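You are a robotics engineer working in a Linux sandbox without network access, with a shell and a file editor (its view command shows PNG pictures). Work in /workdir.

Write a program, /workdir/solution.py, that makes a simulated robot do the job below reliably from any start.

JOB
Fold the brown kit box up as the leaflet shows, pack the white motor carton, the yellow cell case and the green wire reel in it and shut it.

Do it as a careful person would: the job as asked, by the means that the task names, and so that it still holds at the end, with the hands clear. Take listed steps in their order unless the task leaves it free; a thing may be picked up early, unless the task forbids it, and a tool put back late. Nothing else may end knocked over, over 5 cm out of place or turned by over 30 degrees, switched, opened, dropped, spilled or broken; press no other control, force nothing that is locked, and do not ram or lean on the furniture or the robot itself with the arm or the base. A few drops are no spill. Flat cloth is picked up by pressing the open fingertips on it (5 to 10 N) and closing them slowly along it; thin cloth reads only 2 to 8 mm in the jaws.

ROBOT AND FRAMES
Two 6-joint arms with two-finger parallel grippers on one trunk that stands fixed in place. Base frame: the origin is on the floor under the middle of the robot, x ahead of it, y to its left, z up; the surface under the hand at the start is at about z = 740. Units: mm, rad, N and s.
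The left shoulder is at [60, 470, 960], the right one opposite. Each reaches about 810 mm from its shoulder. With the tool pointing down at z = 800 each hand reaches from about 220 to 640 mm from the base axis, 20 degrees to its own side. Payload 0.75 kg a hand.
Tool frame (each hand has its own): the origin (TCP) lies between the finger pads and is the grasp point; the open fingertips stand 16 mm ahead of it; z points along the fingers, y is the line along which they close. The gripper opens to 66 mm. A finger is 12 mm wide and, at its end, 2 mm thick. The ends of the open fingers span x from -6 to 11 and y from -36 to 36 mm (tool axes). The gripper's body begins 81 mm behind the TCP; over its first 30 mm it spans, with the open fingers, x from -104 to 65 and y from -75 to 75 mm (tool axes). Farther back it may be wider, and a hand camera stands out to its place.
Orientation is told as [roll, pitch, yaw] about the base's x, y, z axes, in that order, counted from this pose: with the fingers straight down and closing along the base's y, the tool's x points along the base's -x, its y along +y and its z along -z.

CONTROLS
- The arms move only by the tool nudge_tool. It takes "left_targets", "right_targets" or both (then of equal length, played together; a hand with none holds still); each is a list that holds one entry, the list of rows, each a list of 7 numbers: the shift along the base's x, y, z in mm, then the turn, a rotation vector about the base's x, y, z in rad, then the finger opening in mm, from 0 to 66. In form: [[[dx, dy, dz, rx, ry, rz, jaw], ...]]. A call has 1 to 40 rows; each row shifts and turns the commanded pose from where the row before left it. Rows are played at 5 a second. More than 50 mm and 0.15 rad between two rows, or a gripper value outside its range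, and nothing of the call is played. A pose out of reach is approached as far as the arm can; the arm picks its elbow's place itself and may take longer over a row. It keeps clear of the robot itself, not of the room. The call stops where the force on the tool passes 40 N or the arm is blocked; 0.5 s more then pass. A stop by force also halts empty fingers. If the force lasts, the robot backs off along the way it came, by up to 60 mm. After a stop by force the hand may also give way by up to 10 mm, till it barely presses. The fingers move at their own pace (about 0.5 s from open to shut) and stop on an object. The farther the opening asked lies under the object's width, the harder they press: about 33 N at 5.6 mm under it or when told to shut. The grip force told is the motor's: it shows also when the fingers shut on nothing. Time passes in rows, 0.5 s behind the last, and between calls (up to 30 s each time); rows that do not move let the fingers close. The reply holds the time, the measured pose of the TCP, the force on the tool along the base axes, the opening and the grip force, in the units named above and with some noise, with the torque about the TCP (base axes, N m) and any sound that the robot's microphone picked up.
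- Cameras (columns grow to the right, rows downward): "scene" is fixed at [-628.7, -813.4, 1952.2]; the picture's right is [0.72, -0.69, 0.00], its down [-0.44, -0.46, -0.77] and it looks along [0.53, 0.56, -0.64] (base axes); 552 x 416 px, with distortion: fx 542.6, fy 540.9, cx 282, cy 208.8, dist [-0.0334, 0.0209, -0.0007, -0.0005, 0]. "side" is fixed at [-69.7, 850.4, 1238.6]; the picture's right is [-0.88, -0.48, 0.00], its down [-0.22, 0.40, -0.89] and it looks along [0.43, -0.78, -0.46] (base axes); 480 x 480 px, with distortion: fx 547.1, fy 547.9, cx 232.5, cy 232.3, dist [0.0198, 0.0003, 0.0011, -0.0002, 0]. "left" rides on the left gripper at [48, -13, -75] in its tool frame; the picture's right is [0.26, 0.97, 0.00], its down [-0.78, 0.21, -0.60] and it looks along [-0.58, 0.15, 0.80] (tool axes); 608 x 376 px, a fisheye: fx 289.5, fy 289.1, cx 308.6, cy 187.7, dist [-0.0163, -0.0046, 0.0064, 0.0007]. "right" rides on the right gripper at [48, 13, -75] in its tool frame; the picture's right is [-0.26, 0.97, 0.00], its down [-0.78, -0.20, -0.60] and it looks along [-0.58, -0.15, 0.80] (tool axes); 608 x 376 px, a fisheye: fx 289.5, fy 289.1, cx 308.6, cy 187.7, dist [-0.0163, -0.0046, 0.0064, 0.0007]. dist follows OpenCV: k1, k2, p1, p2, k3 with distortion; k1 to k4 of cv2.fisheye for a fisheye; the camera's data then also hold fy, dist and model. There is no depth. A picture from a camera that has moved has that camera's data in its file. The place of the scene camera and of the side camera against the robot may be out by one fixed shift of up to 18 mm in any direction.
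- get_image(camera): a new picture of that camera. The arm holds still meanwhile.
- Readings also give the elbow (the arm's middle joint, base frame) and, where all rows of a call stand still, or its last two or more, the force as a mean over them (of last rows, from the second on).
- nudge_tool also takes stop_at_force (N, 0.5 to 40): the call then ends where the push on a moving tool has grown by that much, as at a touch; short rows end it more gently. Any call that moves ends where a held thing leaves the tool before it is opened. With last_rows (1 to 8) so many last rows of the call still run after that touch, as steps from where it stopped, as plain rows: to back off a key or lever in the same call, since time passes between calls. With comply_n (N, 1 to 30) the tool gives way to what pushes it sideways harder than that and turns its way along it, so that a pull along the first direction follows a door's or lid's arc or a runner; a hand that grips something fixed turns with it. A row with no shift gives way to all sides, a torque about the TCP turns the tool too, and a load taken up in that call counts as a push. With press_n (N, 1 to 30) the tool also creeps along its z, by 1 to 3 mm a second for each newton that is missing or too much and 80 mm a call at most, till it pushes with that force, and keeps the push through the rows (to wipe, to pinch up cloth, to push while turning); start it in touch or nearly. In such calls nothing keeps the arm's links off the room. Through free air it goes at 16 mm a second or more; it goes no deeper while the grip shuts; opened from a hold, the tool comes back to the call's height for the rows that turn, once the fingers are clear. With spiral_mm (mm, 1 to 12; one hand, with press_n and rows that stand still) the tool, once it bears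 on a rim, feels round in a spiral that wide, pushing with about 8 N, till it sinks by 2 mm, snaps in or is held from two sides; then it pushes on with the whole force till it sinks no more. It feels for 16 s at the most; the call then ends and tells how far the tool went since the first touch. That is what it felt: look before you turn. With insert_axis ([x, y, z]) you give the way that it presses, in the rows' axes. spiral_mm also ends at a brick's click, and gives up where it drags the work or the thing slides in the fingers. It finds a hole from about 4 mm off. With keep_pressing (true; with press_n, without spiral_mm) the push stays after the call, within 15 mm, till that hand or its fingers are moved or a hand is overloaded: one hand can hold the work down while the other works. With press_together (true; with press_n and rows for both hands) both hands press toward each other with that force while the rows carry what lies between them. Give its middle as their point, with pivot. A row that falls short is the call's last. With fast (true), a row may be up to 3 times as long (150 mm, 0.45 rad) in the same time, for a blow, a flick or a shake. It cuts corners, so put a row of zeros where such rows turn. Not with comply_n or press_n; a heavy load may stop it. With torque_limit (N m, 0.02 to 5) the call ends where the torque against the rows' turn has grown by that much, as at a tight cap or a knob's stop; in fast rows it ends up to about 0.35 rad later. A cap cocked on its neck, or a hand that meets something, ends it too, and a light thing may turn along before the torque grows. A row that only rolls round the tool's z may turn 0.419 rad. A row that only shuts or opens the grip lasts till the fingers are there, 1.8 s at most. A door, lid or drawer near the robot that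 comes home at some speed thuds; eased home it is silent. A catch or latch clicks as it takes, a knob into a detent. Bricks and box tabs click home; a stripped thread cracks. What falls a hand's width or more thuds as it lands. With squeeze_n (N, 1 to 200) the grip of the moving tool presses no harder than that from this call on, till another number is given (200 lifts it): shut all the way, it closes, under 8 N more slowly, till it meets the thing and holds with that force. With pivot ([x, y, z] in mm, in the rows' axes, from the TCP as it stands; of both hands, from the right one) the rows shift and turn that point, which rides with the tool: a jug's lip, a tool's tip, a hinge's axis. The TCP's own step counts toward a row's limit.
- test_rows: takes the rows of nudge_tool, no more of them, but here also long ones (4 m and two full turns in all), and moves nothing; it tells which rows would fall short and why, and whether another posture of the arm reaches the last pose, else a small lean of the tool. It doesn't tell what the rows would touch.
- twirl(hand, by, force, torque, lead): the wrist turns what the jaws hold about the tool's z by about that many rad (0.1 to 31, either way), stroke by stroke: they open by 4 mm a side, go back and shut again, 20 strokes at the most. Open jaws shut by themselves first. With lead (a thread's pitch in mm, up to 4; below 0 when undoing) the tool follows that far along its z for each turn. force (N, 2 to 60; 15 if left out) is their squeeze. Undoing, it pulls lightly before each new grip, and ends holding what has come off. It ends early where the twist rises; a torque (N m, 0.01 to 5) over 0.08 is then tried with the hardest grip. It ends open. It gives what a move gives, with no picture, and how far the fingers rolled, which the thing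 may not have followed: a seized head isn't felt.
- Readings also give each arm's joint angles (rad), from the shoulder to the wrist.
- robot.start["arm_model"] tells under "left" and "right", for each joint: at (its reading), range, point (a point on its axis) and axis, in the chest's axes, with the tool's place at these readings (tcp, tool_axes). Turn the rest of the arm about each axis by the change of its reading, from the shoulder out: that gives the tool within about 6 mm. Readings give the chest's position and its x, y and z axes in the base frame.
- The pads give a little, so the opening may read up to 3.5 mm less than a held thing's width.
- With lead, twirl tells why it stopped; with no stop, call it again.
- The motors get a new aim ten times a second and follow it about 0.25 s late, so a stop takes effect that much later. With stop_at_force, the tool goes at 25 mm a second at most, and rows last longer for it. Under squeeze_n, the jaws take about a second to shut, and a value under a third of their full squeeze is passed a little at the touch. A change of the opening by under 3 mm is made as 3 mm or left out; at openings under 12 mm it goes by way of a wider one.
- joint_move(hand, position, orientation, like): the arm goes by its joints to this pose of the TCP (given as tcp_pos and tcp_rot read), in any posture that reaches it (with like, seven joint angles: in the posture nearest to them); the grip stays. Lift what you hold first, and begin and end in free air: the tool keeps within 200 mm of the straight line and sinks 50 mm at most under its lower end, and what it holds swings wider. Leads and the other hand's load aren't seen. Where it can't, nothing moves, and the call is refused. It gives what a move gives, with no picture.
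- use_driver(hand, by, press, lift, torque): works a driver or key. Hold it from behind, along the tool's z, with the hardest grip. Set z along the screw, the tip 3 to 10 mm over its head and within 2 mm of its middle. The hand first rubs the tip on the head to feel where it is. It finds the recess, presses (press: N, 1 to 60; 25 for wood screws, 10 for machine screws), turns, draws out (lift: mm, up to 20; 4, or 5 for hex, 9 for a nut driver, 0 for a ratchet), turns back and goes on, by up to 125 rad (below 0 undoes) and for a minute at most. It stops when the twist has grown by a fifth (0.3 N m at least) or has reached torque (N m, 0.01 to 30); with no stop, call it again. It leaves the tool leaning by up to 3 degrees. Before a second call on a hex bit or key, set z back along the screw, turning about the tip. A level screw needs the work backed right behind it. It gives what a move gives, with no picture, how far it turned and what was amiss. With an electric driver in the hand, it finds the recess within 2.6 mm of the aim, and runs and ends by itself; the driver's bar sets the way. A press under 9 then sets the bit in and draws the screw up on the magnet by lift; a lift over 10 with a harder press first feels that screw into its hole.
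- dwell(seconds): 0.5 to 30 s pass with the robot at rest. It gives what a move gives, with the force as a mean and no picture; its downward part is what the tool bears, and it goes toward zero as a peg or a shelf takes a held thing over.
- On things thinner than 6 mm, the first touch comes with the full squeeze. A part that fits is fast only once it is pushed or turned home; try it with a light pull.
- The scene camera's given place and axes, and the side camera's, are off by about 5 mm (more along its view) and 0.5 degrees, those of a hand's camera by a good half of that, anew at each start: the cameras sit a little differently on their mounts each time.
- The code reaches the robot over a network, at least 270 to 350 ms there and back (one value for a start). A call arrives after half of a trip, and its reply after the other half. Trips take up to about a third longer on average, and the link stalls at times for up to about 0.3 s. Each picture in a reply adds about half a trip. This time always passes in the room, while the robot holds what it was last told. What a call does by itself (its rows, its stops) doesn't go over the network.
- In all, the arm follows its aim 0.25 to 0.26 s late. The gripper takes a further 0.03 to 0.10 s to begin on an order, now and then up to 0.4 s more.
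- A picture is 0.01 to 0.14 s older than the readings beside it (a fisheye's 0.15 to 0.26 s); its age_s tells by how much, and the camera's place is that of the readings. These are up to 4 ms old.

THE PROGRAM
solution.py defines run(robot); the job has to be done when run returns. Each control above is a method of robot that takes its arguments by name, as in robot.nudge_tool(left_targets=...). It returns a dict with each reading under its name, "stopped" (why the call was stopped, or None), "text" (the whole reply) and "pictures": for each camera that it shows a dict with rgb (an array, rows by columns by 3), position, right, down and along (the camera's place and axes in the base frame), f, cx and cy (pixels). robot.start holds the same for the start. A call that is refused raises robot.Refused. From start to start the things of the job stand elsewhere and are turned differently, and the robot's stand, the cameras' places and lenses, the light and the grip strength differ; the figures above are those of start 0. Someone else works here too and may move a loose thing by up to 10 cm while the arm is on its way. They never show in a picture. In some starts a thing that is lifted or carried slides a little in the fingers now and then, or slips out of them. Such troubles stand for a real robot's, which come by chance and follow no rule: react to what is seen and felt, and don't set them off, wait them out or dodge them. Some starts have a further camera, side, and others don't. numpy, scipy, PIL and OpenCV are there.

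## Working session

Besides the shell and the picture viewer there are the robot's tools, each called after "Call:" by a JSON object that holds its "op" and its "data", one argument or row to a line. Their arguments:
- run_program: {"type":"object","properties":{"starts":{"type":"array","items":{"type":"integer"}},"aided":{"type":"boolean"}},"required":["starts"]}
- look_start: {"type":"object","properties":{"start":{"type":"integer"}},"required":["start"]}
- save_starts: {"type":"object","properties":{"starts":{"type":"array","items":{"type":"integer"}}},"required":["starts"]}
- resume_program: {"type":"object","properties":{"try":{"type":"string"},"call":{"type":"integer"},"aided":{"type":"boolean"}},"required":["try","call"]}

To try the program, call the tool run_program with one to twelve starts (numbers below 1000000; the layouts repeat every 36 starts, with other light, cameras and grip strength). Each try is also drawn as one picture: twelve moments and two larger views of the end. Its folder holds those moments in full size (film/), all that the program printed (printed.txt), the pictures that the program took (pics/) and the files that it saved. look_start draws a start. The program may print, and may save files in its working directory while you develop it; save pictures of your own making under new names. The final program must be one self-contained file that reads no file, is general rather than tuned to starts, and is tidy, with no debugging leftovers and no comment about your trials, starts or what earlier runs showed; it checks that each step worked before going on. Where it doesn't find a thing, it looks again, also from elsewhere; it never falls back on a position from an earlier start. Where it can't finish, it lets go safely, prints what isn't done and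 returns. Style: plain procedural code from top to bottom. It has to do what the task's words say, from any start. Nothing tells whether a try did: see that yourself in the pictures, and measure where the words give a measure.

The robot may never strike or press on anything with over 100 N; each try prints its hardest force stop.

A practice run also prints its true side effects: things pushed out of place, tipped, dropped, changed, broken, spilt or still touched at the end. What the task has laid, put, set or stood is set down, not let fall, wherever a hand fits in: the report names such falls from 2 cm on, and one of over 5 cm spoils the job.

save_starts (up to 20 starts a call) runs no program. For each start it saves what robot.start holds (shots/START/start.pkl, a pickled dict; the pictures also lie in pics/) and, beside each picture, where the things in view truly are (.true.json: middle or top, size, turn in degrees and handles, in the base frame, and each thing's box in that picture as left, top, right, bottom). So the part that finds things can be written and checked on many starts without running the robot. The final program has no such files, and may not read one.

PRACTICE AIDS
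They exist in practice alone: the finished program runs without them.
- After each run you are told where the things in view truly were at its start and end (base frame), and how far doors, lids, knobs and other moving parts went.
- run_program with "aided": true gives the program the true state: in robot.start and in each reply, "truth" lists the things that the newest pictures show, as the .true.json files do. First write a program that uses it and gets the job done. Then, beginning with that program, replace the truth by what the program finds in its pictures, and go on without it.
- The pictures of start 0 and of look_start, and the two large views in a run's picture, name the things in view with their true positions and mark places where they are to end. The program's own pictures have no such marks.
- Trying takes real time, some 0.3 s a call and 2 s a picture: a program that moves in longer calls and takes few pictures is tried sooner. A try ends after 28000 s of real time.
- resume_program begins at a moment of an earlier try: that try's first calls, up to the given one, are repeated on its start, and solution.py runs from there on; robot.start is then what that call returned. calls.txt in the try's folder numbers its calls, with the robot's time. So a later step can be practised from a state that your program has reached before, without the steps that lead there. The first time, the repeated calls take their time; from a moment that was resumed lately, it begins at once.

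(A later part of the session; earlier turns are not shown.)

View /workdir/runs/149_start88/film.png

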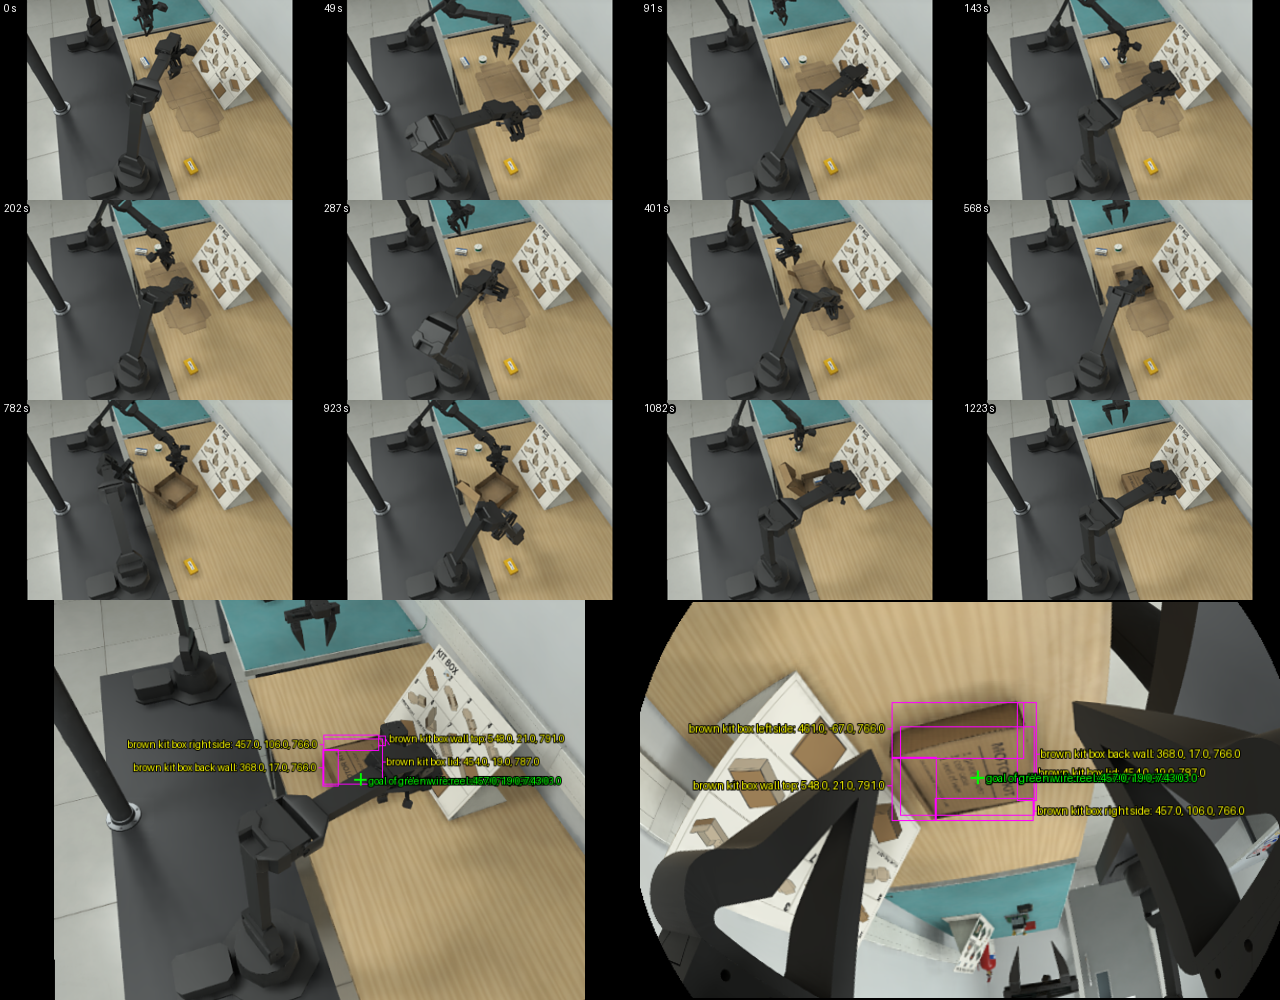

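Call:
{"op": "run_program", "data": {
  "starts": [92,93,94,95,96,97,98,99,100,101,102,103]
}}

```text
start 92: the program ran to its end; ended at 1370 s after 686 calls; force stops 0; side effects: none; picture: runs/150_start92/film.png
truly, at the start (base frame, mm): brown kit box middle [470.0, 195.0, 741.0], turned 156.0 degrees; white motor carton middle [656.0, 336.0, 755.0], turned 106.0 degrees; brown kit box inside top [469.0, 193.0, 743.0], turned 156.0 degrees; yellow cell case middle [459.0, -307.0, 751.0], turned -147.0 degrees; green wire reel middle [366.0, 370.0, 754.0], turned -66.0 degrees; brown kit box lid middle [377.0, -12.0, 741.0], turned to 0.0 degrees (shut 90.0, open 0.0); brown kit box lid flap middle [333.0, -110.0, 741.0], turned to 0.0 degrees (shut 90.0, open 0.0); brown kit box right lid wing middle [283.0, 26.0, 741.0], turned to 0.0 degrees (shut 90.0, open 0.0); brown kit box left lid wing middle [468.0, -57.0, 741.0], turned to 0.0 degrees (shut 90.0, open 0.0); brown kit box back wall middle [422.0, 89.0, 741.0], turned to -0.0 degrees (shut 90.0, open 0.0); brown kit box right side middle [369.0, 240.0, 741.0], turned to 0.0 degrees (shut 90.0, open 0.0); brown kit box right front ear middle [417.0, 348.0, 741.0], turned to -0.0 degrees (shut 90.0, open 0.0); brown kit box right back ear middle [321.0, 135.0, 741.0], turned to 0.0 degrees (shut 90.0, open 0.0); brown kit box left back ear middle [524.0, 44.0, 741.0], turned to 0.0 degrees (shut 90.0, open 0.0); brown kit box front wall middle [518.0, 301.0, 741.0], turned to -0.0 degrees (shut 90.0, open 0.0); brown kit box wall top middle [529.0, 326.0, 741.0], turned to -0.0 degrees (shut 90.0, open 0.0)
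truly, at the end (base frame, mm): brown kit box middle [460.0, 13.0, 741.0], turned 91.0 degrees; white motor carton middle [476.0, 48.0, 758.0], turned 1.0 degrees; brown kit box inside top [458.0, 13.0, 743.0], turned 91.0 degrees; yellow cell case middle [479.0, -20.0, 754.0], turned -179.0 degrees; green wire reel middle [409.0, 12.0, 757.0], turned -50.0 degrees; brown kit box right lid wing middle [456.0, 95.0, 769.0], turned to 87.9 degrees (shut 90.0, open 0.0); brown kit box right side middle [459.0, 99.0, 766.0], turned to 90.5 degrees (shut 90.0, open 0.0); brown kit box left lid wing middle [458.0, -70.0, 769.0], turned to 88.1 degrees (shut 90.0, open 0.0); brown kit box left side middle [461.0, -73.0, 766.0], turned to 91.3 degrees (shut 90.0, open 0.0); brown kit box right back ear middle [371.0, 71.0, 766.0], turned to 89.6 degrees (shut 90.0, open 0.0); brown kit box left back ear middle [372.0, -47.0, 765.0], turned to 89.6 degrees (shut 90.0, open 0.0); brown kit box lid middle [455.0, 13.0, 788.0], turned to 91.8 degrees (shut 90.0, open 0.0); brown kit box right front ear middle [547.0, 71.0, 766.0], turned to 89.6 degrees (shut 90.0, open 0.0); brown kit box left front ear middle [549.0, -43.0, 765.0], turned to 89.6 degrees (shut 90.0, open 0.0); brown kit box back wall middle [368.0, 12.0, 766.0], turned to 90.0 degrees (shut 90.0, open 0.0); brown kit box wall top middle [548.0, 14.0, 791.0], turned to 88.5 degrees (shut 90.0, open 0.0)
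truly, parts that move: brown kit box lid turns from 90 (shut) to 0 (open) degrees: 0 at the start, -1.2 to 91.8 on the way, 91.8 at the end; brown kit box lid flap turns from 90 (shut) to 0 (open) degrees: 0 at the start, 0 to 167.1 on the way, 96.9 at the end; brown kit box right lid wing turns from 90 (shut) to 0 (open) degrees: 0 at the start, 0 to 129.8 on the way, 87.9 at the end; brown kit box left lid wing turns from 90 (shut) to 0 (open) degrees: 0 at the start, 0 to 128.4 on the way, 88.1 at the end; brown kit box back wall turns from 90 (shut) to 0 (open) degrees: -0 at the start, -2.3 to 90.5 on the way, 90 at the end; brown kit box right side turns from 90 (shut) to 0 (open) degrees: 0 at the start, 0 to 159.7 on the way, 90.5 at the end; brown kit box right front ear turns from 90 (shut) to 0 (open) degrees: -0 at the start, -74.6 to 154 on the way, 89.6 at the end; brown kit box right back ear turns from 90 (shut) to 0 (open) degrees: 0 at the start, -74.6 to 154.3 on the way, 89.6 at the end
The box is folded, packed and shut.

start 93: the program ran to its end; ended at 1284 s after 673 calls; force stops 0; side effects: none; picture: runs/150_start93/film.png
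truly, at the start (base frame, mm): brown kit box middle [381.0, 94.0, 741.0], turned -173.0 degrees; white motor carton middle [355.0, 332.0, 755.0], turned 76.0 degrees; brown kit box inside top [381.0, 92.0, 743.0], turned -173.0 degrees; yellow cell case middle [362.0, -436.0, 751.0], turned -22.0 degrees; green wire reel middle [326.0, 450.0, 754.0], turned -23.0 degrees; brown kit box back wall middle [394.0, -22.0, 741.0], turned to -0.0 degrees (shut 90.0, open 0.0); brown kit box right back ear middle [284.0, -34.0, 741.0], turned to 0.0 degrees (shut 90.0, open 0.0); brown kit box lid middle [407.0, -132.0, 741.0], turned to 0.0 degrees (shut 90.0, open 0.0); brown kit box right lid wing middle [307.0, -147.0, 741.0], turned to 0.0 degrees (shut 90.0, open 0.0); brown kit box right side middle [270.0, 81.0, 741.0], turned to 0.0 degrees (shut 90.0, open 0.0); brown kit box left back ear middle [504.0, -8.0, 741.0], turned to 0.0 degrees (shut 90.0, open 0.0); brown kit box inner wall middle [361.0, 264.0, 741.0], turned to 0.0 degrees (shut 90.0, open 0.0); brown kit box left lid wing middle [508.0, -123.0, 741.0], turned to 0.0 degrees (shut 90.0, open 0.0); brown kit box wall top middle [364.0, 237.0, 741.0], turned to -0.0 degrees (shut 90.0, open 0.0); brown kit box left side middle [491.0, 107.0, 741.0], turned to 0.0 degrees (shut 90.0, open 0.0); brown kit box front wall middle [367.0, 209.0, 741.0], turned to -0.0 degrees (shut 90.0, open 0.0)
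truly, at the end (base frame, mm): brown kit box middle [459.0, 14.0, 741.0], turned 91.0 degrees; white motor carton middle [477.0, 47.0, 758.0], turned 1.0 degrees; brown kit box inside top [458.0, 14.0, 743.0], turned 91.0 degrees; yellow cell case middle [477.0, -18.0, 754.0], turned -180.0 degrees; green wire reel middle [407.0, 14.0, 757.0], turned -21.0 degrees; brown kit box right side middle [458.0, 100.0, 766.0], turned to 90.4 degrees (shut 90.0, open 0.0); brown kit box right lid wing middle [456.0, 97.0, 768.0], turned to 87.9 degrees (shut 90.0, open 0.0); brown kit box left side middle [460.0, -72.0, 766.0], turned to 91.3 degrees (shut 90.0, open 0.0); brown kit box left lid wing middle [458.0, -69.0, 768.0], turned to 88.1 degrees (shut 90.0, open 0.0); brown kit box right back ear middle [370.0, 72.0, 766.0], turned to 89.7 degrees (shut 90.0, open 0.0); brown kit box left back ear middle [372.0, -46.0, 765.0], turned to 89.7 degrees (shut 90.0, open 0.0); brown kit box right front ear middle [547.0, 72.0, 766.0], turned to 89.6 degrees (shut 90.0, open 0.0); brown kit box lid middle [454.0, 14.0, 788.0], turned to 91.9 degrees (shut 90.0, open 0.0); brown kit box left front ear middle [548.0, -41.0, 765.0], turned to 89.6 degrees (shut 90.0, open 0.0); brown kit box back wall middle [368.0, 13.0, 766.0], turned to 90.1 degrees (shut 90.0, open 0.0); brown kit box wall top middle [548.0, 15.0, 791.0], turned to 88.1 degrees (shut 90.0, open 0.0)
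truly, parts that move: brown kit box back wall turns from 90 (shut) to 0 (open) degrees: -0 at the start, -2.2 to 90.5 on the way, 90.1 at the end; brown kit box right back ear turns from 90 (shut) to 0 (open) degrees: 0 at the start, -75.1 to 153.9 on the way, 89.7 at the end; brown kit box lid turns from 90 (shut) to 0 (open) degrees: 0 at the start, -1.1 to 91.9 on the way, 91.9 at the end; brown kit box right lid wing turns from 90 (shut) to 0 (open) degrees: 0 at the start, 0 to 129.6 on the way, 87.9 at the end; brown kit box right side turns from 90 (shut) to 0 (open) degrees: 0 at the start, 0 to 159.9 on the way, 90.4 at the end; brown kit box left back ear turns from 90 (shut) to 0 (open) degrees: 0 at the start, -74.7 to 155.7 on the way, 89.7 at the end; brown kit box inner wall turns from 90 (shut) to 0 (open) degrees: 0 at the start, 0 to 140.1 on the way, 91.1 at the end; brown kit box left lid wing turns from 90 (shut) to 0 (open) degrees: 0 at the start, 0 to 128.3 on the way, 88.1 at the end
packing the cell case: the cell case is not in the fingers
packing the cell case: the cell case is not in the fingers
The box is folded, packed and shut.

start 94: the program ran to its end; ended at 1341 s after 721 calls; force stops 0; side effects: none; picture: runs/150_start94/film.png
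truly, at the start (base frame, mm): brown kit box middle [459.0, 155.0, 741.0], turned -173.0 degrees; white motor carton middle [367.0, 404.0, 755.0], turned 84.0 degrees; brown kit box inside top [459.0, 153.0, 743.0], turned -173.0 degrees; yellow cell case middle [476.0, -411.0, 751.0], turned 143.0 degrees; green wire reel middle [454.0, 404.0, 754.0], turned 111.0 degrees; brown kit box right back ear middle [364.0, 26.0, 741.0], turned to 0.0 degrees (shut 90.0, open 0.0); brown kit box inner wall middle [437.0, 325.0, 741.0], turned to 0.0 degrees (shut 90.0, open 0.0); brown kit box wall top middle [440.0, 298.0, 741.0], turned to -0.0 degrees (shut 90.0, open 0.0); brown kit box right lid wing middle [388.0, -87.0, 741.0], turned to 0.0 degrees (shut 90.0, open 0.0); brown kit box front wall middle [444.0, 270.0, 741.0], turned to -0.0 degrees (shut 90.0, open 0.0); brown kit box back wall middle [474.0, 39.0, 741.0], turned to -0.0 degrees (shut 90.0, open 0.0); brown kit box right front ear middle [334.0, 257.0, 741.0], turned to -0.0 degrees (shut 90.0, open 0.0); brown kit box lid middle [488.0, -71.0, 741.0], turned to 0.0 degrees (shut 90.0, open 0.0); brown kit box right side middle [349.0, 140.0, 741.0], turned to 0.0 degrees (shut 90.0, open 0.0); brown kit box left front ear middle [554.0, 286.0, 741.0], turned to -0.0 degrees (shut 90.0, open 0.0); brown kit box lid flap middle [502.0, -176.0, 741.0], turned to 0.0 degrees (shut 90.0, open 0.0)
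truly, at the end (base frame, mm): brown kit box middle [470.0, 13.0, 741.0], turned 91.0 degrees; white motor carton middle [487.0, 47.0, 758.0], turned 1.0 degrees; brown kit box inside top [469.0, 13.0, 743.0], turned 91.0 degrees; yellow cell case middle [489.0, -18.0, 754.0], turned -180.0 degrees; green wire reel middle [417.0, 13.0, 757.0], turned 125.0 degrees; brown kit box right lid wing middle [467.0, 96.0, 769.0], turned to 87.9 degrees (shut 90.0, open 0.0); brown kit box right side middle [469.0, 100.0, 766.0], turned to 90.4 degrees (shut 90.0, open 0.0); brown kit box left lid wing middle [469.0, -69.0, 769.0], turned to 88.1 degrees (shut 90.0, open 0.0); brown kit box left side middle [471.0, -73.0, 766.0], turned to 91.2 degrees (shut 90.0, open 0.0); brown kit box right back ear middle [381.0, 71.0, 766.0], turned to 89.6 degrees (shut 90.0, open 0.0); brown kit box left back ear middle [383.0, -46.0, 765.0], turned to 89.6 degrees (shut 90.0, open 0.0); brown kit box right front ear middle [558.0, 71.0, 766.0], turned to 89.6 degrees (shut 90.0, open 0.0); brown kit box lid middle [465.0, 13.0, 788.0], turned to 91.9 degrees (shut 90.0, open 0.0); brown kit box left front ear middle [559.0, -42.0, 765.0], turned to 89.6 degrees (shut 90.0, open 0.0); brown kit box back wall middle [379.0, 12.0, 766.0], turned to 89.9 degrees (shut 90.0, open 0.0); brown kit box wall top middle [559.0, 14.0, 791.0], turned to 86.9 degrees (shut 90.0, open 0.0)
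truly, parts that move: brown kit box right back ear turns from 90 (shut) to 0 (open) degrees: 0 at the start, -68.7 to 154.3 on the way, 89.6 at the end; brown kit box inner wall turns from 90 (shut) to 0 (open) degrees: 0 at the start, 0 to 139.9 on the way, 92.2 at the end; brown kit box wall top turns from 90 (shut) to 0 (open) degrees: -0 at the start, -0.1 to 90.9 on the way, 86.9 at the end; brown kit box right lid wing turns from 90 (shut) to 0 (open) degrees: 0 at the start, 0 to 129 on the way, 87.9 at the end; brown kit box front wall turns from 90 (shut) to 0 (open) degrees: -0 at the start, -8.4 to 90.7 on the way, 89.4 at the end; brown kit box back wall turns from 90 (shut) to 0 (open) degrees: -0 at the start, -2.5 to 90.5 on the way, 89.9 at the end; brown kit box right front ear turns from 90 (shut) to 0 (open) degrees: -0 at the start, -68.7 to 154.8 on the way, 89.6 at the end; brown kit box lid turns from 90 (shut) to 0 (open) degrees: 0 at the start, -1.1 to 91.9 on the way, 91.9 at the end
folding the side+ panel: the side+ panel slipped from the fingers
folding the side- panel: the robot has eased off
packing the wire reel: the wire reel is not in the fingers
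The box is folded, packed and shut.

start 95: the program ran to its end; ended at 1396 s after 752 calls; force stops 1, the hardest at 40 N; side effects: none; picture: runs/150_start95/film.png
truly, at the start (base frame, mm): brown kit box middle [421.0, 124.0, 741.0], turned 159.0 degrees; white motor carton middle [525.0, 350.0, 755.0], turned 141.0 degrees; brown kit box inside top [420.0, 122.0, 743.0], turned 159.0 degrees; yellow cell case middle [407.0, -469.0, 751.0], turned -96.0 degrees; green wire reel middle [289.0, 405.0, 754.0], turned 58.0 degrees; brown kit box lid middle [339.0, -88.0, 741.0], turned to 0.0 degrees (shut 90.0, open 0.0); brown kit box back wall middle [379.0, 16.0, 741.0], turned to -0.0 degrees (shut 90.0, open 0.0); brown kit box left lid wing middle [432.0, -127.0, 741.0], turned to 0.0 degrees (shut 90.0, open 0.0); brown kit box right lid wing middle [243.0, -54.0, 741.0], turned to 0.0 degrees (shut 90.0, open 0.0); brown kit box lid flap middle [300.0, -187.0, 741.0], turned to 0.0 degrees (shut 90.0, open 0.0); brown kit box left back ear middle [482.0, -24.0, 741.0], turned to 0.0 degrees (shut 90.0, open 0.0); brown kit box right back ear middle [276.0, 56.0, 741.0], turned to 0.0 degrees (shut 90.0, open 0.0); brown kit box inner wall middle [483.0, 284.0, 741.0], turned to 0.0 degrees (shut 90.0, open 0.0); brown kit box wall top middle [473.0, 258.0, 741.0], turned to -0.0 degrees (shut 90.0, open 0.0); brown kit box right front ear middle [360.0, 274.0, 741.0], turned to -0.0 degrees (shut 90.0, open 0.0); brown kit box front wall middle [463.0, 232.0, 741.0], turned to -0.0 degrees (shut 90.0, open 0.0)
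truly, at the end (base frame, mm): brown kit box middle [448.0, 23.0, 741.0], turned 91.0 degrees; white motor carton middle [464.0, 56.0, 758.0], turned 1.0 degrees; brown kit box inside top [447.0, 23.0, 743.0], turned 91.0 degrees; yellow cell case middle [464.0, -8.0, 754.0], turned -180.0 degrees; green wire reel middle [394.0, 23.0, 757.0], turned 73.0 degrees; brown kit box right side middle [447.0, 110.0, 766.0], turned to 90.7 degrees (shut 90.0, open 0.0); brown kit box right lid wing middle [445.0, 106.0, 768.0], turned to 88.0 degrees (shut 90.0, open 0.0); brown kit box left side middle [450.0, -63.0, 766.0], turned to 91.3 degrees (shut 90.0, open 0.0); brown kit box left lid wing middle [448.0, -59.0, 768.0], turned to 88.1 degrees (shut 90.0, open 0.0); brown kit box right back ear middle [359.0, 80.0, 766.0], turned to 89.7 degrees (shut 90.0, open 0.0); brown kit box left back ear middle [361.0, -37.0, 765.0], turned to 89.7 degrees (shut 90.0, open 0.0); brown kit box right front ear middle [536.0, 82.0, 766.0], turned to 89.6 degrees (shut 90.0, open 0.0); brown kit box lid middle [444.0, 23.0, 788.0], turned to 91.8 degrees (shut 90.0, open 0.0); brown kit box left front ear middle [538.0, -31.0, 765.0], turned to 89.6 degrees (shut 90.0, open 0.0); brown kit box back wall middle [357.0, 22.0, 766.0], turned to 90.1 degrees (shut 90.0, open 0.0); brown kit box wall top middle [537.0, 25.0, 791.0], turned to 90.0 degrees (shut 90.0, open 0.0)
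truly, parts that move: brown kit box lid turns from 90 (shut) to 0 (open) degrees: 0 at the start, -1.2 to 91.8 on the way, 91.8 at the end; brown kit box back wall turns from 90 (shut) to 0 (open) degrees: -0 at the start, -2.5 to 90.5 on the way, 90.1 at the end; brown kit box left lid wing turns from 90 (shut) to 0 (open) degrees: 0 at the start, 0 to 127.3 on the way, 88.1 at the end; brown kit box right lid wing turns from 90 (shut) to 0 (open) degrees: 0 at the start, 0 to 129.7 on the way, 88 at the end; brown kit box lid flap turns from 90 (shut) to 0 (open) degrees: 0 at the start, 0 to 165 on the way, 95.1 at the end; brown kit box left back ear turns from 90 (shut) to 0 (open) degrees: 0 at the start, -77.6 to 155.3 on the way, 89.7 at the end; brown kit box right back ear turns from 90 (shut) to 0 (open) degrees: 0 at the start, -75.7 to 154.2 on the way, 89.7 at the end; brown kit box inner wall turns from 90 (shut) to 0 (open) degrees: 0 at the start, 0 to 140.7 on the way, 89.1 at the end
folding the side+ panel: the side+ panel slipped from the fingers
folding the side+ panel: stopped in row 18 (left hand): the force on the tool passed its limit at 40 N (the readings are from after the stop); the commanded pose is now the measured one
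packing the motor carton: the motor carton is not in the fingers
The box is folded, packed and shut.

start 96: the program ran to its end; ended at 1317 s after 712 calls; force stops 3, the hardest at 40 N; side effects: none; picture: runs/150_start96/film.png
truly, at the start (base frame, mm): brown kit box middle [381.0, 131.0, 741.0], turned -165.0 degrees; white motor carton middle [327.0, 343.0, 755.0], turned -169.0 degrees; brown kit box inside top [382.0, 130.0, 743.0], turned -165.0 degrees; yellow cell case middle [473.0, -378.0, 751.0], turned 140.0 degrees; green wire reel middle [436.0, 473.0, 754.0], turned -85.0 degrees; brown kit box right back ear middle [303.0, -9.0, 741.0], turned to 0.0 degrees (shut 90.0, open 0.0); brown kit box right lid wing middle [342.0, -117.0, 741.0], turned to 0.0 degrees (shut 90.0, open 0.0); brown kit box right side middle [274.0, 103.0, 741.0], turned to 0.0 degrees (shut 90.0, open 0.0); brown kit box back wall middle [411.0, 19.0, 741.0], turned to 0.0 degrees (shut 90.0, open 0.0); brown kit box lid middle [439.0, -88.0, 741.0], turned to 0.0 degrees (shut 90.0, open 0.0); brown kit box inner wall middle [338.0, 297.0, 741.0], turned to -0.0 degrees (shut 90.0, open 0.0); brown kit box lid flap middle [466.0, -191.0, 741.0], turned to 0.0 degrees (shut 90.0, open 0.0); brown kit box wall top middle [345.0, 271.0, 741.0], turned to -0.0 degrees (shut 90.0, open 0.0); brown kit box left back ear middle [518.0, 48.0, 741.0], turned to 0.0 degrees (shut 90.0, open 0.0); brown kit box front wall middle [352.0, 244.0, 741.0], turned to -0.0 degrees (shut 90.0, open 0.0); brown kit box right front ear middle [244.0, 217.0, 741.0], turned to -0.0 degrees (shut 90.0, open 0.0)
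truly, at the end (base frame, mm): brown kit box middle [454.0, 11.0, 741.0], turned 90.0 degrees; white motor carton middle [469.0, 44.0, 758.0], turned -1.0 degrees; brown kit box inside top [452.0, 11.0, 743.0], turned 90.0 degrees; yellow cell case middle [471.0, -22.0, 754.0], turned 179.0 degrees; green wire reel middle [400.0, 13.0, 757.0], turned -85.0 degrees; brown kit box right lid wing middle [452.0, 94.0, 768.0], turned to 88.1 degrees (shut 90.0, open 0.0); brown kit box right side middle [454.0, 97.0, 766.0], turned to 91.3 degrees (shut 90.0, open 0.0); brown kit box left side middle [453.0, -75.0, 766.0], turned to 91.3 degrees (shut 90.0, open 0.0); brown kit box left lid wing middle [450.0, -72.0, 768.0], turned to 88.1 degrees (shut 90.0, open 0.0); brown kit box right back ear middle [366.0, 70.0, 765.0], turned to 89.6 degrees (shut 90.0, open 0.0); brown kit box left back ear middle [365.0, -47.0, 765.0], turned to 89.6 degrees (shut 90.0, open 0.0); brown kit box right front ear middle [542.0, 67.0, 765.0], turned to 89.6 degrees (shut 90.0, open 0.0); brown kit box lid middle [448.0, 11.0, 788.0], turned to 92.0 degrees (shut 90.0, open 0.0); brown kit box left front ear middle [541.0, -46.0, 765.0], turned to 89.6 degrees (shut 90.0, open 0.0); brown kit box back wall middle [362.0, 12.0, 766.0], turned to 89.9 degrees (shut 90.0, open 0.0); brown kit box wall top middle [542.0, 10.0, 791.0], turned to 85.9 degrees (shut 90.0, open 0.0)
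truly, parts that move: brown kit box right back ear turns from 90 (shut) to 0 (open) degrees: 0 at the start, -74.2 to 154.6 on the way, 89.6 at the end; brown kit box right lid wing turns from 90 (shut) to 0 (open) degrees: 0 at the start, 0 to 129.5 on the way, 88.1 at the end; brown kit box right side turns from 90 (shut) to 0 (open) degrees: 0 at the start, 0 to 159.6 on the way, 91.3 at the end; brown kit box back wall turns from 90 (shut) to 0 (open) degrees: 0 at the start, -2.2 to 90.5 on the way, 89.9 at the end; brown kit box lid turns from 90 (shut) to 0 (open) degrees: 0 at the start, -1.2 to 92 on the way, 92 at the end; brown kit box inner wall turns from 90 (shut) to 0 (open) degrees: -0 at the start, -0 to 139.3 on the way, 93.3 at the end; brown kit box lid flap turns from 90 (shut) to 0 (open) degrees: 0 at the start, 0 to 165.4 on the way, 96.4 at the end; brown kit box wall top turns from 90 (shut) to 0 (open) degrees: -0 at the start, -0 to 89.9 on the way, 85.9 at the end
pressing the tabs home: stopped in row 1 (right hand): the force on the tool passed its limit at 40 N (the readings are from after the stop); the commanded pose is now the measured one
pressing the tabs home: stopped in row 3 (right hand): the force on the tool passed its limit at 40 N (the readings are from after the stop); the commanded pose is now the measured one
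pressing the tabs home: stopped in row 3 (right hand): the force on the tool passed its limit at 40 N (the readings are from after the stop); the commanded pose is now the measured one
The box is folded, packed and shut.

start 97: the program ran to its end; ended at 1229 s after 642 calls; force stops 1, the hardest at 40 N; side effects: none; picture: runs/150_start97/film.png
truly, at the start (base frame, mm): brown kit box middle [409.0, 84.0, 741.0], turned 158.0 degrees; white motor carton middle [381.0, 368.0, 755.0], turned 160.0 degrees; brown kit box inside top [408.0, 82.0, 743.0], turned 158.0 degrees; yellow cell case middle [359.0, -373.0, 751.0], turned 38.0 degrees; green wire reel middle [600.0, 307.0, 754.0], turned 99.0 degrees; brown kit box back wall middle [366.0, -25.0, 741.0], turned to -0.0 degrees (shut 90.0, open 0.0); brown kit box lid middle [326.0, -128.0, 741.0], turned to 0.0 degrees (shut 90.0, open 0.0); brown kit box right front ear middle [349.0, 234.0, 741.0], turned to -0.0 degrees (shut 90.0, open 0.0); brown kit box right back ear middle [263.0, 17.0, 741.0], turned to 0.0 degrees (shut 90.0, open 0.0); brown kit box right lid wing middle [230.0, -94.0, 741.0], turned to 0.0 degrees (shut 90.0, open 0.0); brown kit box left back ear middle [470.0, -65.0, 741.0], turned to 0.0 degrees (shut 90.0, open 0.0); brown kit box inner wall middle [472.0, 243.0, 741.0], turned to 0.0 degrees (shut 90.0, open 0.0); brown kit box left lid wing middle [418.0, -168.0, 741.0], turned to 0.0 degrees (shut 90.0, open 0.0); brown kit box wall top middle [462.0, 218.0, 741.0], turned to -0.0 degrees (shut 90.0, open 0.0); brown kit box front wall middle [452.0, 192.0, 741.0], turned to -0.0 degrees (shut 90.0, open 0.0); brown kit box lid flap middle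 [286.0, -227.0, 741.0], turned to 0.0 degrees (shut 90.0, open 0.0)
truly, at the end (base frame, mm): brown kit box middle [460.0, 17.0, 741.0], turned 92.0 degrees; white motor carton middle [476.0, 51.0, 758.0], turned 2.0 degrees; brown kit box inside top [459.0, 17.0, 743.0], turned 92.0 degrees; yellow cell case middle [476.0, -14.0, 754.0], turned -179.0 degrees; green wire reel middle [407.0, 16.0, 757.0], turned 132.0 degrees; brown kit box right lid wing middle [455.0, 100.0, 769.0], turned to 87.9 degrees (shut 90.0, open 0.0); brown kit box right side middle [457.0, 104.0, 766.0], turned to 90.4 degrees (shut 90.0, open 0.0); brown kit box left lid wing middle [460.0, -65.0, 769.0], turned to 88.1 degrees (shut 90.0, open 0.0); brown kit box left side middle [463.0, -68.0, 766.0], turned to 91.3 degrees (shut 90.0, open 0.0); brown kit box right back ear middle [370.0, 73.0, 766.0], turned to 89.6 degrees (shut 90.0, open 0.0); brown kit box left back ear middle [374.0, -44.0, 765.0], turned to 89.6 degrees (shut 90.0, open 0.0); brown kit box right front ear middle [547.0, 78.0, 766.0], turned to 89.6 degrees (shut 90.0, open 0.0); brown kit box lid middle [455.0, 17.0, 788.0], turned to 92.3 degrees (shut 90.0, open 0.0); brown kit box left front ear middle [551.0, -36.0, 765.0], turned to 89.6 degrees (shut 90.0, open 0.0); brown kit box back wall middle [368.0, 14.0, 766.0], turned to 89.3 degrees (shut 90.0, open 0.0); brown kit box wall top middle [549.0, 21.0, 791.0], turned to 89.1 degrees (shut 90.0, open 0.0)
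truly, parts that move: brown kit box back wall turns from 90 (shut) to 0 (open) degrees: -0 at the start, -2.3 to 90.5 on the way, 89.3 at the end; brown kit box lid turns from 90 (shut) to 0 (open) degrees: 0 at the start, -1.2 to 92.4 on the way, 92.3 at the end; brown kit box right front ear turns from 90 (shut) to 0 (open) degrees: -0 at the start, -74.6 to 154.1 on the way, 89.6 at the end; brown kit box right back ear turns from 90 (shut) to 0 (open) degrees: 0 at the start, -74.6 to 154.8 on the way, 89.6 at the end; brown kit box right lid wing turns from 90 (shut) to 0 (open) degrees: 0 at the start, 0 to 129.1 on the way, 87.9 at the end; brown kit box left back ear turns from 90 (shut) to 0 (open) degrees: 0 at the start, -76.4 to 155.1 on the way, 89.6 at the end; brown kit box inner wall turns from 90 (shut) to 0 (open) degrees: 0 at the start, 0 to 139.5 on the way, 90.1 at the end; brown kit box left lid wing turns from 90 (shut) to 0 (open) degrees: 0 at the start, 0 to 128.9 on the way, 88.1 at the end
folding the side- panel: stopped in row 26 (right hand): the force on the tool passed its limit at 40 N (the readings are from after the stop); the commanded pose is now the measured one
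The box is folded, packed and shut.

start 98: the program ran to its end; ended at 1319 s after 708 calls; force stops 1, the hardest at 40 N; side effects: none; picture: runs/150_start98/film.png
truly, at the start (base frame, mm): brown kit box middle [414.0, 55.0, 741.0], turned 166.0 degrees; white motor carton middle [483.0, 336.0, 755.0], turned 172.0 degrees; brown kit box inside top [414.0, 53.0, 743.0], turned 166.0 degrees; yellow cell case middle [324.0, -419.0, 751.0], turned -168.0 degrees; green wire reel middle [366.0, 291.0, 754.0], turned -173.0 degrees; brown kit box inner wall middle [456.0, 221.0, 741.0], turned to 0.0 degrees (shut 90.0, open 0.0); brown kit box right front ear middle [335.0, 196.0, 741.0], turned to -0.0 degrees (shut 90.0, open 0.0); brown kit box wall top middle [450.0, 194.0, 741.0], turned to -0.0 degrees (shut 90.0, open 0.0); brown kit box front wall middle [443.0, 167.0, 741.0], turned to -0.0 degrees (shut 90.0, open 0.0); brown kit box back wall middle [386.0, -58.0, 741.0], turned to -0.0 degrees (shut 90.0, open 0.0); brown kit box right side middle [307.0, 82.0, 741.0], turned to 0.0 degrees (shut 90.0, open 0.0); brown kit box lid middle [359.0, -166.0, 741.0], turned to 0.0 degrees (shut 90.0, open 0.0); brown kit box right back ear middle [278.0, -30.0, 741.0], turned to 0.0 degrees (shut 90.0, open 0.0); brown kit box left front ear middle [551.0, 141.0, 741.0], turned to -0.0 degrees (shut 90.0, open 0.0); brown kit box right lid wing middle [260.0, -144.0, 741.0], turned to 0.0 degrees (shut 90.0, open 0.0); brown kit box left back ear middle [494.0, -85.0, 741.0], turned to 0.0 degrees (shut 90.0, open 0.0)
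truly, at the end (base frame, mm): brown kit box middle [458.0, 16.0, 741.0], turned 91.0 degrees; white motor carton middle [475.0, 47.0, 758.0], turned -180.0 degrees; brown kit box inside top [457.0, 16.0, 743.0], turned 91.0 degrees; yellow cell case middle [473.0, -17.0, 754.0], turned 1.0 degrees; green wire reel middle [405.0, 14.0, 757.0], turned -156.0 degrees; brown kit box right lid wing middle [454.0, 98.0, 769.0], turned to 88.0 degrees (shut 90.0, open 0.0); brown kit box right side middle [456.0, 102.0, 766.0], turned to 90.5 degrees (shut 90.0, open 0.0); brown kit box left lid wing middle [458.0, -67.0, 769.0], turned to 88.1 degrees (shut 90.0, open 0.0); brown kit box left side middle [460.0, -70.0, 766.0], turned to 91.3 degrees (shut 90.0, open 0.0); brown kit box right back ear middle [369.0, 73.0, 766.0], turned to 89.6 degrees (shut 90.0, open 0.0); brown kit box left back ear middle [371.0, -45.0, 765.0], turned to 89.6 degrees (shut 90.0, open 0.0); box leaflet middle [682.0, -127.0, 873.0], turned -97.0 degrees; brown kit box right front ear middle [545.0, 75.0, 766.0], turned to 89.6 degrees (shut 90.0, open 0.0); brown kit box lid middle [453.0, 16.0, 788.0], turned to 91.8 degrees (shut 90.0, open 0.0); brown kit box left front ear middle [548.0, -39.0, 765.0], turned to 89.6 degrees (shut 90.0, open 0.0); brown kit box back wall middle [367.0, 14.0, 766.0], turned to 89.8 degrees (shut 90.0, open 0.0)
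truly, parts that move: brown kit box inner wall turns from 90 (shut) to 0 (open) degrees: 0 at the start, 0 to 138.5 on the way, 89 at the end; brown kit box right front ear turns from 90 (shut) to 0 (open) degrees: -0 at the start, -74.2 to 154.2 on the way, 89.6 at the end; brown kit box wall top turns from 90 (shut) to 0 (open) degrees: -0 at the start, -0.1 to 94.6 on the way, 90.2 at the end; brown kit box front wall turns from 90 (shut) to 0 (open) degrees: -0 at the start, -9.2 to 90.7 on the way, 89.4 at the end; brown kit box back wall turns from 90 (shut) to 0 (open) degrees: -0 at the start, -2.2 to 90.5 on the way, 89.8 at the end; brown kit box right side turns from 90 (shut) to 0 (open) degrees: 0 at the start, 0 to 159.6 on the way, 90.5 at the end; brown kit box lid turns from 90 (shut) to 0 (open) degrees: 0 at the start, -1.1 to 91.9 on the way, 91.8 at the end; brown kit box right back ear turns from 90 (shut) to 0 (open) degrees: 0 at the start, -74.1 to 154.6 on the way, 89.6 at the end
folding the side- panel: the robot has eased off
pressing the tabs home: stopped in row 3 (right hand): the force on the tool passed its limit at 40 N (the readings are from after the stop); the commanded pose is now the measured one
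pressing the tabs home: the robot has eased off
The box is folded, packed and shut.

start 99: the program ran to its end; ended at 1341 s after 698 calls; force stops 1, the hardest at 40 N; side effects: none; picture: runs/150_start99/film.png
truly, at the start (base frame, mm): brown kit box middle [463.0, 95.0, 741.0], turned 161.0 degrees; white motor carton middle [363.0, 372.0, 755.0], turned -31.0 degrees; brown kit box inside top [462.0, 94.0, 743.0], turned 161.0 degrees; yellow cell case middle [537.0, -413.0, 751.0], turned -107.0 degrees; green wire reel middle [522.0, 422.0, 754.0], turned -39.0 degrees; brown kit box right lid wing middle [293.0, -91.0, 741.0], turned to 0.0 degrees (shut 90.0, open 0.0); brown kit box right back ear middle [321.0, 21.0, 741.0], turned to 0.0 degrees (shut 90.0, open 0.0); brown kit box right front ear middle [395.0, 242.0, 741.0], turned to -0.0 degrees (shut 90.0, open 0.0); brown kit box lid middle [390.0, -120.0, 741.0], turned to 0.0 degrees (shut 90.0, open 0.0); brown kit box inner wall middle [517.0, 258.0, 741.0], turned to 0.0 degrees (shut 90.0, open 0.0); brown kit box back wall middle [426.0, -15.0, 741.0], turned to -0.0 degrees (shut 90.0, open 0.0); brown kit box wall top middle [508.0, 232.0, 741.0], turned to -0.0 degrees (shut 90.0, open 0.0); brown kit box front wall middle [500.0, 205.0, 741.0], turned to -0.0 degrees (shut 90.0, open 0.0); brown kit box right side middle [357.0, 131.0, 741.0], turned to 0.0 degrees (shut 90.0, open 0.0); brown kit box lid flap middle [356.0, -221.0, 741.0], turned to 0.0 degrees (shut 90.0, open 0.0); brown kit box left lid wing middle [485.0, -156.0, 741.0], turned to 0.0 degrees (shut 90.0, open 0.0)
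truly, at the end (base frame, mm): brown kit box middle [461.0, 15.0, 741.0], turned 90.0 degrees; white motor carton middle [479.0, 46.0, 758.0], turned 1.0 degrees; brown kit box inside top [460.0, 15.0, 743.0], turned 90.0 degrees; yellow cell case middle [479.0, -18.0, 754.0], turned -180.0 degrees; green wire reel middle [407.0, 14.0, 757.0], turned -39.0 degrees; brown kit box right lid wing middle [459.0, 97.0, 769.0], turned to 87.9 degrees (shut 90.0, open 0.0); brown kit box right side middle [461.0, 101.0, 766.0], turned to 90.4 degrees (shut 90.0, open 0.0); brown kit box left lid wing middle [460.0, -68.0, 769.0], turned to 88.1 degrees (shut 90.0, open 0.0); brown kit box left side middle [462.0, -71.0, 766.0], turned to 91.3 degrees (shut 90.0, open 0.0); brown kit box right back ear middle [373.0, 73.0, 766.0], turned to 89.6 degrees (shut 90.0, open 0.0); brown kit box left back ear middle [373.0, -44.0, 765.0], turned to 89.6 degrees (shut 90.0, open 0.0); brown kit box right front ear middle [550.0, 72.0, 766.0], turned to 89.6 degrees (shut 90.0, open 0.0); brown kit box lid middle [456.0, 15.0, 788.0], turned to 91.8 degrees (shut 90.0, open 0.0); brown kit box left front ear middle [550.0, -42.0, 765.0], turned to 89.6 degrees (shut 90.0, open 0.0); brown kit box back wall middle [370.0, 14.0, 766.0], turned to 89.9 degrees (shut 90.0, open 0.0); brown kit box wall top middle [550.0, 15.0, 790.0], turned to 90.6 degrees (shut 90.0, open 0.0)
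truly, parts that move: brown kit box right lid wing turns from 90 (shut) to 0 (open) degrees: 0 at the start, 0 to 129.2 on the way, 87.9 at the end; brown kit box right back ear turns from 90 (shut) to 0 (open) degrees: 0 at the start, -76.5 to 154.5 on the way, 89.6 at the end; brown kit box right front ear turns from 90 (shut) to 0 (open) degrees: -0 at the start, -76.6 to 154.5 on the way, 89.6 at the end; brown kit box lid turns from 90 (shut) to 0 (open) degrees: 0 at the start, -1.2 to 91.8 on the way, 91.8 at the end; brown kit box inner wall turns from 90 (shut) to 0 (open) degrees: 0 at the start, 0 to 139.9 on the way, 88.6 at the end; brown kit box back wall turns from 90 (shut) to 0 (open) degrees: -0 at the start, -2.3 to 90.5 on the way, 89.9 at the end; brown kit box wall top turns from 90 (shut) to 0 (open) degrees: -0 at the start, -0.1 to 92.9 on the way, 90.6 at the end; brown kit box front wall turns from 90 (shut) to 0 (open) degrees: -0 at the start, -6.1 to 90.7 on the way, 89.4 at the end
folding the side+ panel: the side+ panel slipped from the fingers
folding the side- panel: stopped in row 26 (right hand): the force on the tool passed its limit at 40 N (the readings are from after the stop); the commanded pose is now the measured one
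The box is folded, packed and shut.

start 100: the program ran to its end; ended at 1269 s after 671 calls; force stops 1, the hardest at 40 N; side effects: none; picture: runs/150_start100/film.png
truly, at the start (base frame, mm): brown kit box middle [487.0, 108.0, 741.0], turned -174.0 degrees; white motor carton middle [480.0, 397.0, 755.0], turned 179.0 degrees; brown kit box inside top [487.0, 106.0, 743.0], turned -174.0 degrees; yellow cell case middle [549.0, -291.0, 751.0], turned 93.0 degrees; green wire reel middle [377.0, 510.0, 754.0], turned -12.0 degrees; brown kit box right back ear middle [387.0, -18.0, 741.0], turned to 0.0 degrees (shut 90.0, open 0.0); brown kit box right side middle [376.0, 97.0, 741.0], turned to 0.0 degrees (shut 90.0, open 0.0); brown kit box inner wall middle [470.0, 279.0, 741.0], turned to 0.0 degrees (shut 90.0, open 0.0); brown kit box right lid wing middle [408.0, -131.0, 741.0], turned to 0.0 degrees (shut 90.0, open 0.0); brown kit box wall top middle [473.0, 252.0, 741.0], turned to -0.0 degrees (shut 90.0, open 0.0); brown kit box front wall middle [475.0, 224.0, 741.0], turned to -0.0 degrees (shut 90.0, open 0.0); brown kit box back wall middle [498.0, -8.0, 741.0], turned to -0.0 degrees (shut 90.0, open 0.0); brown kit box right front ear middle [365.0, 214.0, 741.0], turned to -0.0 degrees (shut 90.0, open 0.0); brown kit box lid middle [509.0, -118.0, 741.0], turned to 0.0 degrees (shut 90.0, open 0.0); brown kit box left front ear middle [586.0, 236.0, 741.0], turned to -0.0 degrees (shut 90.0, open 0.0); brown kit box lid flap middle [519.0, -224.0, 741.0], turned to 0.0 degrees (shut 90.0, open 0.0)
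truly, at the end (base frame, mm): brown kit box middle [460.0, 23.0, 741.0], turned 91.0 degrees; white motor carton middle [475.0, 57.0, 758.0], turned 2.0 degrees; brown kit box inside top [458.0, 23.0, 743.0], turned 91.0 degrees; yellow cell case middle [482.0, -8.0, 754.0], turned 1.0 degrees; green wire reel middle [405.0, 24.0, 757.0], turned -11.0 degrees; brown kit box right lid wing middle [456.0, 106.0, 769.0], turned to 87.9 degrees (shut 90.0, open 0.0); brown kit box right side middle [459.0, 109.0, 766.0], turned to 90.4 degrees (shut 90.0, open 0.0); brown kit box left lid wing middle [459.0, -60.0, 769.0], turned to 88.1 degrees (shut 90.0, open 0.0); brown kit box left side middle [461.0, -63.0, 766.0], turned to 91.3 degrees (shut 90.0, open 0.0); brown kit box right back ear middle [371.0, 80.0, 766.0], turned to 89.6 degrees (shut 90.0, open 0.0); brown kit box left back ear middle [372.0, -37.0, 765.0], turned to 89.6 degrees (shut 90.0, open 0.0); brown kit box right front ear middle [547.0, 81.0, 766.0], turned to 89.6 degrees (shut 90.0, open 0.0); brown kit box lid middle [455.0, 23.0, 788.0], turned to 91.8 degrees (shut 90.0, open 0.0); brown kit box left front ear middle [549.0, -32.0, 765.0], turned to 89.6 degrees (shut 90.0, open 0.0); brown kit box back wall middle [368.0, 22.0, 766.0], turned to 89.8 degrees (shut 90.0, open 0.0); brown kit box wall top middle [548.0, 24.0, 790.0], turned to 90.8 degrees (shut 90.0, open 0.0)
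truly, parts that move: brown kit box right back ear turns from 90 (shut) to 0 (open) degrees: 0 at the start, -74.9 to 154.5 on the way, 89.6 at the end; brown kit box right side turns from 90 (shut) to 0 (open) degrees: 0 at the start, 0 to 159.9 on the way, 90.4 at the end; brown kit box inner wall turns from 90 (shut) to 0 (open) degrees: 0 at the start, 0 to 139.4 on the way, 88.4 at the end; brown kit box right lid wing turns from 90 (shut) to 0 (open) degrees: 0 at the start, 0 to 129.9 on the way, 87.9 at the end; brown kit box wall top turns from 90 (shut) to 0 (open) degrees: -0 at the start, -0 to 93.5 on the way, 90.8 at the end; brown kit box front wall turns from 90 (shut) to 0 (open) degrees: -0 at the start, -7.7 to 90.7 on the way, 89.4 at the end; brown kit box back wall turns from 90 (shut) to 0 (open) degrees: -0 at the start, -2.3 to 90.5 on the way, 89.8 at the end; brown kit box right front ear turns from 90 (shut) to 0 (open) degrees: -0 at the start, -74.9 to 154.7 on the way, 89.6 at the end
moving the cell case aside: the cell case is not in the fingers
folding the side- panel: stopped in row 26 (right hand): the force on the tool passed its limit at 40 N (the readings are from after the stop); the commanded pose is now the measured one
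The box is folded, packed and shut.

start 101: the program ran to its end; ended at 1250 s after 652 calls; force stops 0; side effects: none; picture: runs/150_start101/film.png
truly, at the start (base frame, mm): brown kit box middle [417.0, 89.0, 741.0], turned 173.0 degrees; white motor carton middle [519.0, 348.0, 755.0], turned 30.0 degrees; brown kit box inside top [417.0, 88.0, 743.0], turned 173.0 degrees; yellow cell case middle [530.0, -331.0, 751.0], turned 33.0 degrees; green wire reel middle [314.0, 385.0, 754.0], turned -99.0 degrees; brown kit box inner wall middle [438.0, 260.0, 741.0], turned to 0.0 degrees (shut 90.0, open 0.0); brown kit box wall top middle [435.0, 232.0, 741.0], turned to -0.0 degrees (shut 90.0, open 0.0); brown kit box right front ear middle [321.0, 220.0, 741.0], turned to -0.0 degrees (shut 90.0, open 0.0); brown kit box front wall middle [431.0, 205.0, 741.0], turned to -0.0 degrees (shut 90.0, open 0.0); brown kit box right back ear middle [293.0, -12.0, 741.0], turned to 0.0 degrees (shut 90.0, open 0.0); brown kit box right lid wing middle [288.0, -127.0, 741.0], turned to 0.0 degrees (shut 90.0, open 0.0); brown kit box back wall middle [403.0, -26.0, 741.0], turned to -0.0 degrees (shut 90.0, open 0.0); brown kit box lid middle [389.0, -136.0, 741.0], turned to 0.0 degrees (shut 90.0, open 0.0); brown kit box left front ear middle [542.0, 192.0, 741.0], turned to -0.0 degrees (shut 90.0, open 0.0); brown kit box right side middle [307.0, 103.0, 741.0], turned to 0.0 degrees (shut 90.0, open 0.0); brown kit box lid flap middle [376.0, -242.0, 741.0], turned to 0.0 degrees (shut 90.0, open 0.0)
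truly, at the end (base frame, mm): brown kit box middle [469.0, 20.0, 741.0], turned 93.0 degrees; white motor carton middle [483.0, 56.0, 758.0], turned -178.0 degrees; brown kit box inside top [468.0, 20.0, 743.0], turned 93.0 degrees; yellow cell case middle [490.0, -11.0, 754.0], turned 3.0 degrees; green wire reel middle [415.0, 17.0, 757.0], turned -77.0 degrees; brown kit box right lid wing middle [463.0, 102.0, 769.0], turned to 88.0 degrees (shut 90.0, open 0.0); brown kit box right side middle [465.0, 106.0, 766.0], turned to 90.5 degrees (shut 90.0, open 0.0); brown kit box left lid wing middle [471.0, -63.0, 769.0], turned to 88.1 degrees (shut 90.0, open 0.0); brown kit box left side middle [473.0, -66.0, 766.0], turned to 91.3 degrees (shut 90.0, open 0.0); brown kit box right back ear middle [378.0, 75.0, 766.0], turned to 89.6 degrees (shut 90.0, open 0.0); brown kit box left back ear middle [384.0, -42.0, 765.0], turned to 89.6 degrees (shut 90.0, open 0.0); brown kit box lid middle [464.0, 20.0, 788.0], turned to 91.7 degrees (shut 90.0, open 0.0); brown kit box right front ear middle [555.0, 81.0, 766.0], turned to 89.6 degrees (shut 90.0, open 0.0); brown kit box left front ear middle [560.0, -33.0, 765.0], turned to 89.6 degrees (shut 90.0, open 0.0); brown kit box back wall middle [378.0, 16.0, 766.0], turned to 89.9 degrees (shut 90.0, open 0.0); brown kit box wall top middle [558.0, 24.0, 791.0], turned to 90.1 degrees (shut 90.0, open 0.0)
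truly, parts that move: brown kit box inner wall turns from 90 (shut) to 0 (open) degrees: 0 at the start, 0 to 139.3 on the way, 89 at the end; brown kit box wall top turns from 90 (shut) to 0 (open) degrees: -0 at the start, -0.3 to 95 on the way, 90.1 at the end; brown kit box right front ear turns from 90 (shut) to 0 (open) degrees: -0 at the start, -74.7 to 154.5 on the way, 89.6 at the end; brown kit box front wall turns from 90 (shut) to 0 (open) degrees: -0 at the start, -7.8 to 90.7 on the way, 89.4 at the end; brown kit box right back ear turns from 90 (shut) to 0 (open) degrees: 0 at the start, -74.7 to 153.9 on the way, 89.6 at the end; brown kit box right lid wing turns from 90 (shut) to 0 (open) degrees: 0 at the start, 0 to 129.1 on the way, 88 at the end; brown kit box back wall turns from 90 (shut) to 0 (open) degrees: -0 at the start, -2.2 to 90.5 on the way, 89.9 at the end; brown kit box lid turns from 90 (shut) to 0 (open) degrees: 0 at the start, -1.1 to 91.8 on the way, 91.7 at the end
packing the wire reel: the wire reel is not in the fingers
The box is folded, packed and shut.

start 102: the program ran to its end; ended at 1290 s after 656 calls; force stops 1, the hardest at 40 N; side effects: none; picture: runs/150_start102/film.png
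truly, at the start (base frame, mm): brown kit box middle [390.0, 44.0, 741.0], turned 36.0 degrees; white motor carton middle [285.0, 465.0, 755.0], turned 108.0 degrees; brown kit box inside top [389.0, 46.0, 743.0], turned 36.0 degrees; yellow cell case middle [504.0, -372.0, 751.0], turned -100.0 degrees; green wire reel middle [511.0, 374.0, 754.0], turned 61.0 degrees; brown kit box right lid wing middle [337.0, 291.0, 741.0], turned to 0.0 degrees (shut 90.0, open 0.0); brown kit box right back ear middle [412.0, 203.0, 741.0], turned to 0.0 degrees (shut 90.0, open 0.0); brown kit box left side middle [300.0, -21.0, 741.0], turned to 0.0 degrees (shut 90.0, open 0.0); brown kit box lid middle [257.0, 229.0, 741.0], turned to -0.0 degrees (shut 90.0, open 0.0); brown kit box back wall middle [322.0, 139.0, 741.0], turned to -0.0 degrees (shut 90.0, open 0.0); brown kit box left back ear middle [232.0, 73.0, 741.0], turned to 0.0 degrees (shut 90.0, open 0.0); brown kit box left front ear middle [368.0, -116.0, 741.0], turned to -0.0 degrees (shut 90.0, open 0.0); brown kit box right side middle [480.0, 110.0, 741.0], turned to -0.0 degrees (shut 90.0, open 0.0); brown kit box lid flap middle [194.0, 315.0, 741.0], turned to 0.0 degrees (shut 90.0, open 0.0); brown kit box front wall middle [458.0, -50.0, 741.0], turned to -0.0 degrees (shut 90.0, open 0.0); brown kit box wall top middle [474.0, -72.0, 741.0], turned to -0.0 degrees (shut 90.0, open 0.0)
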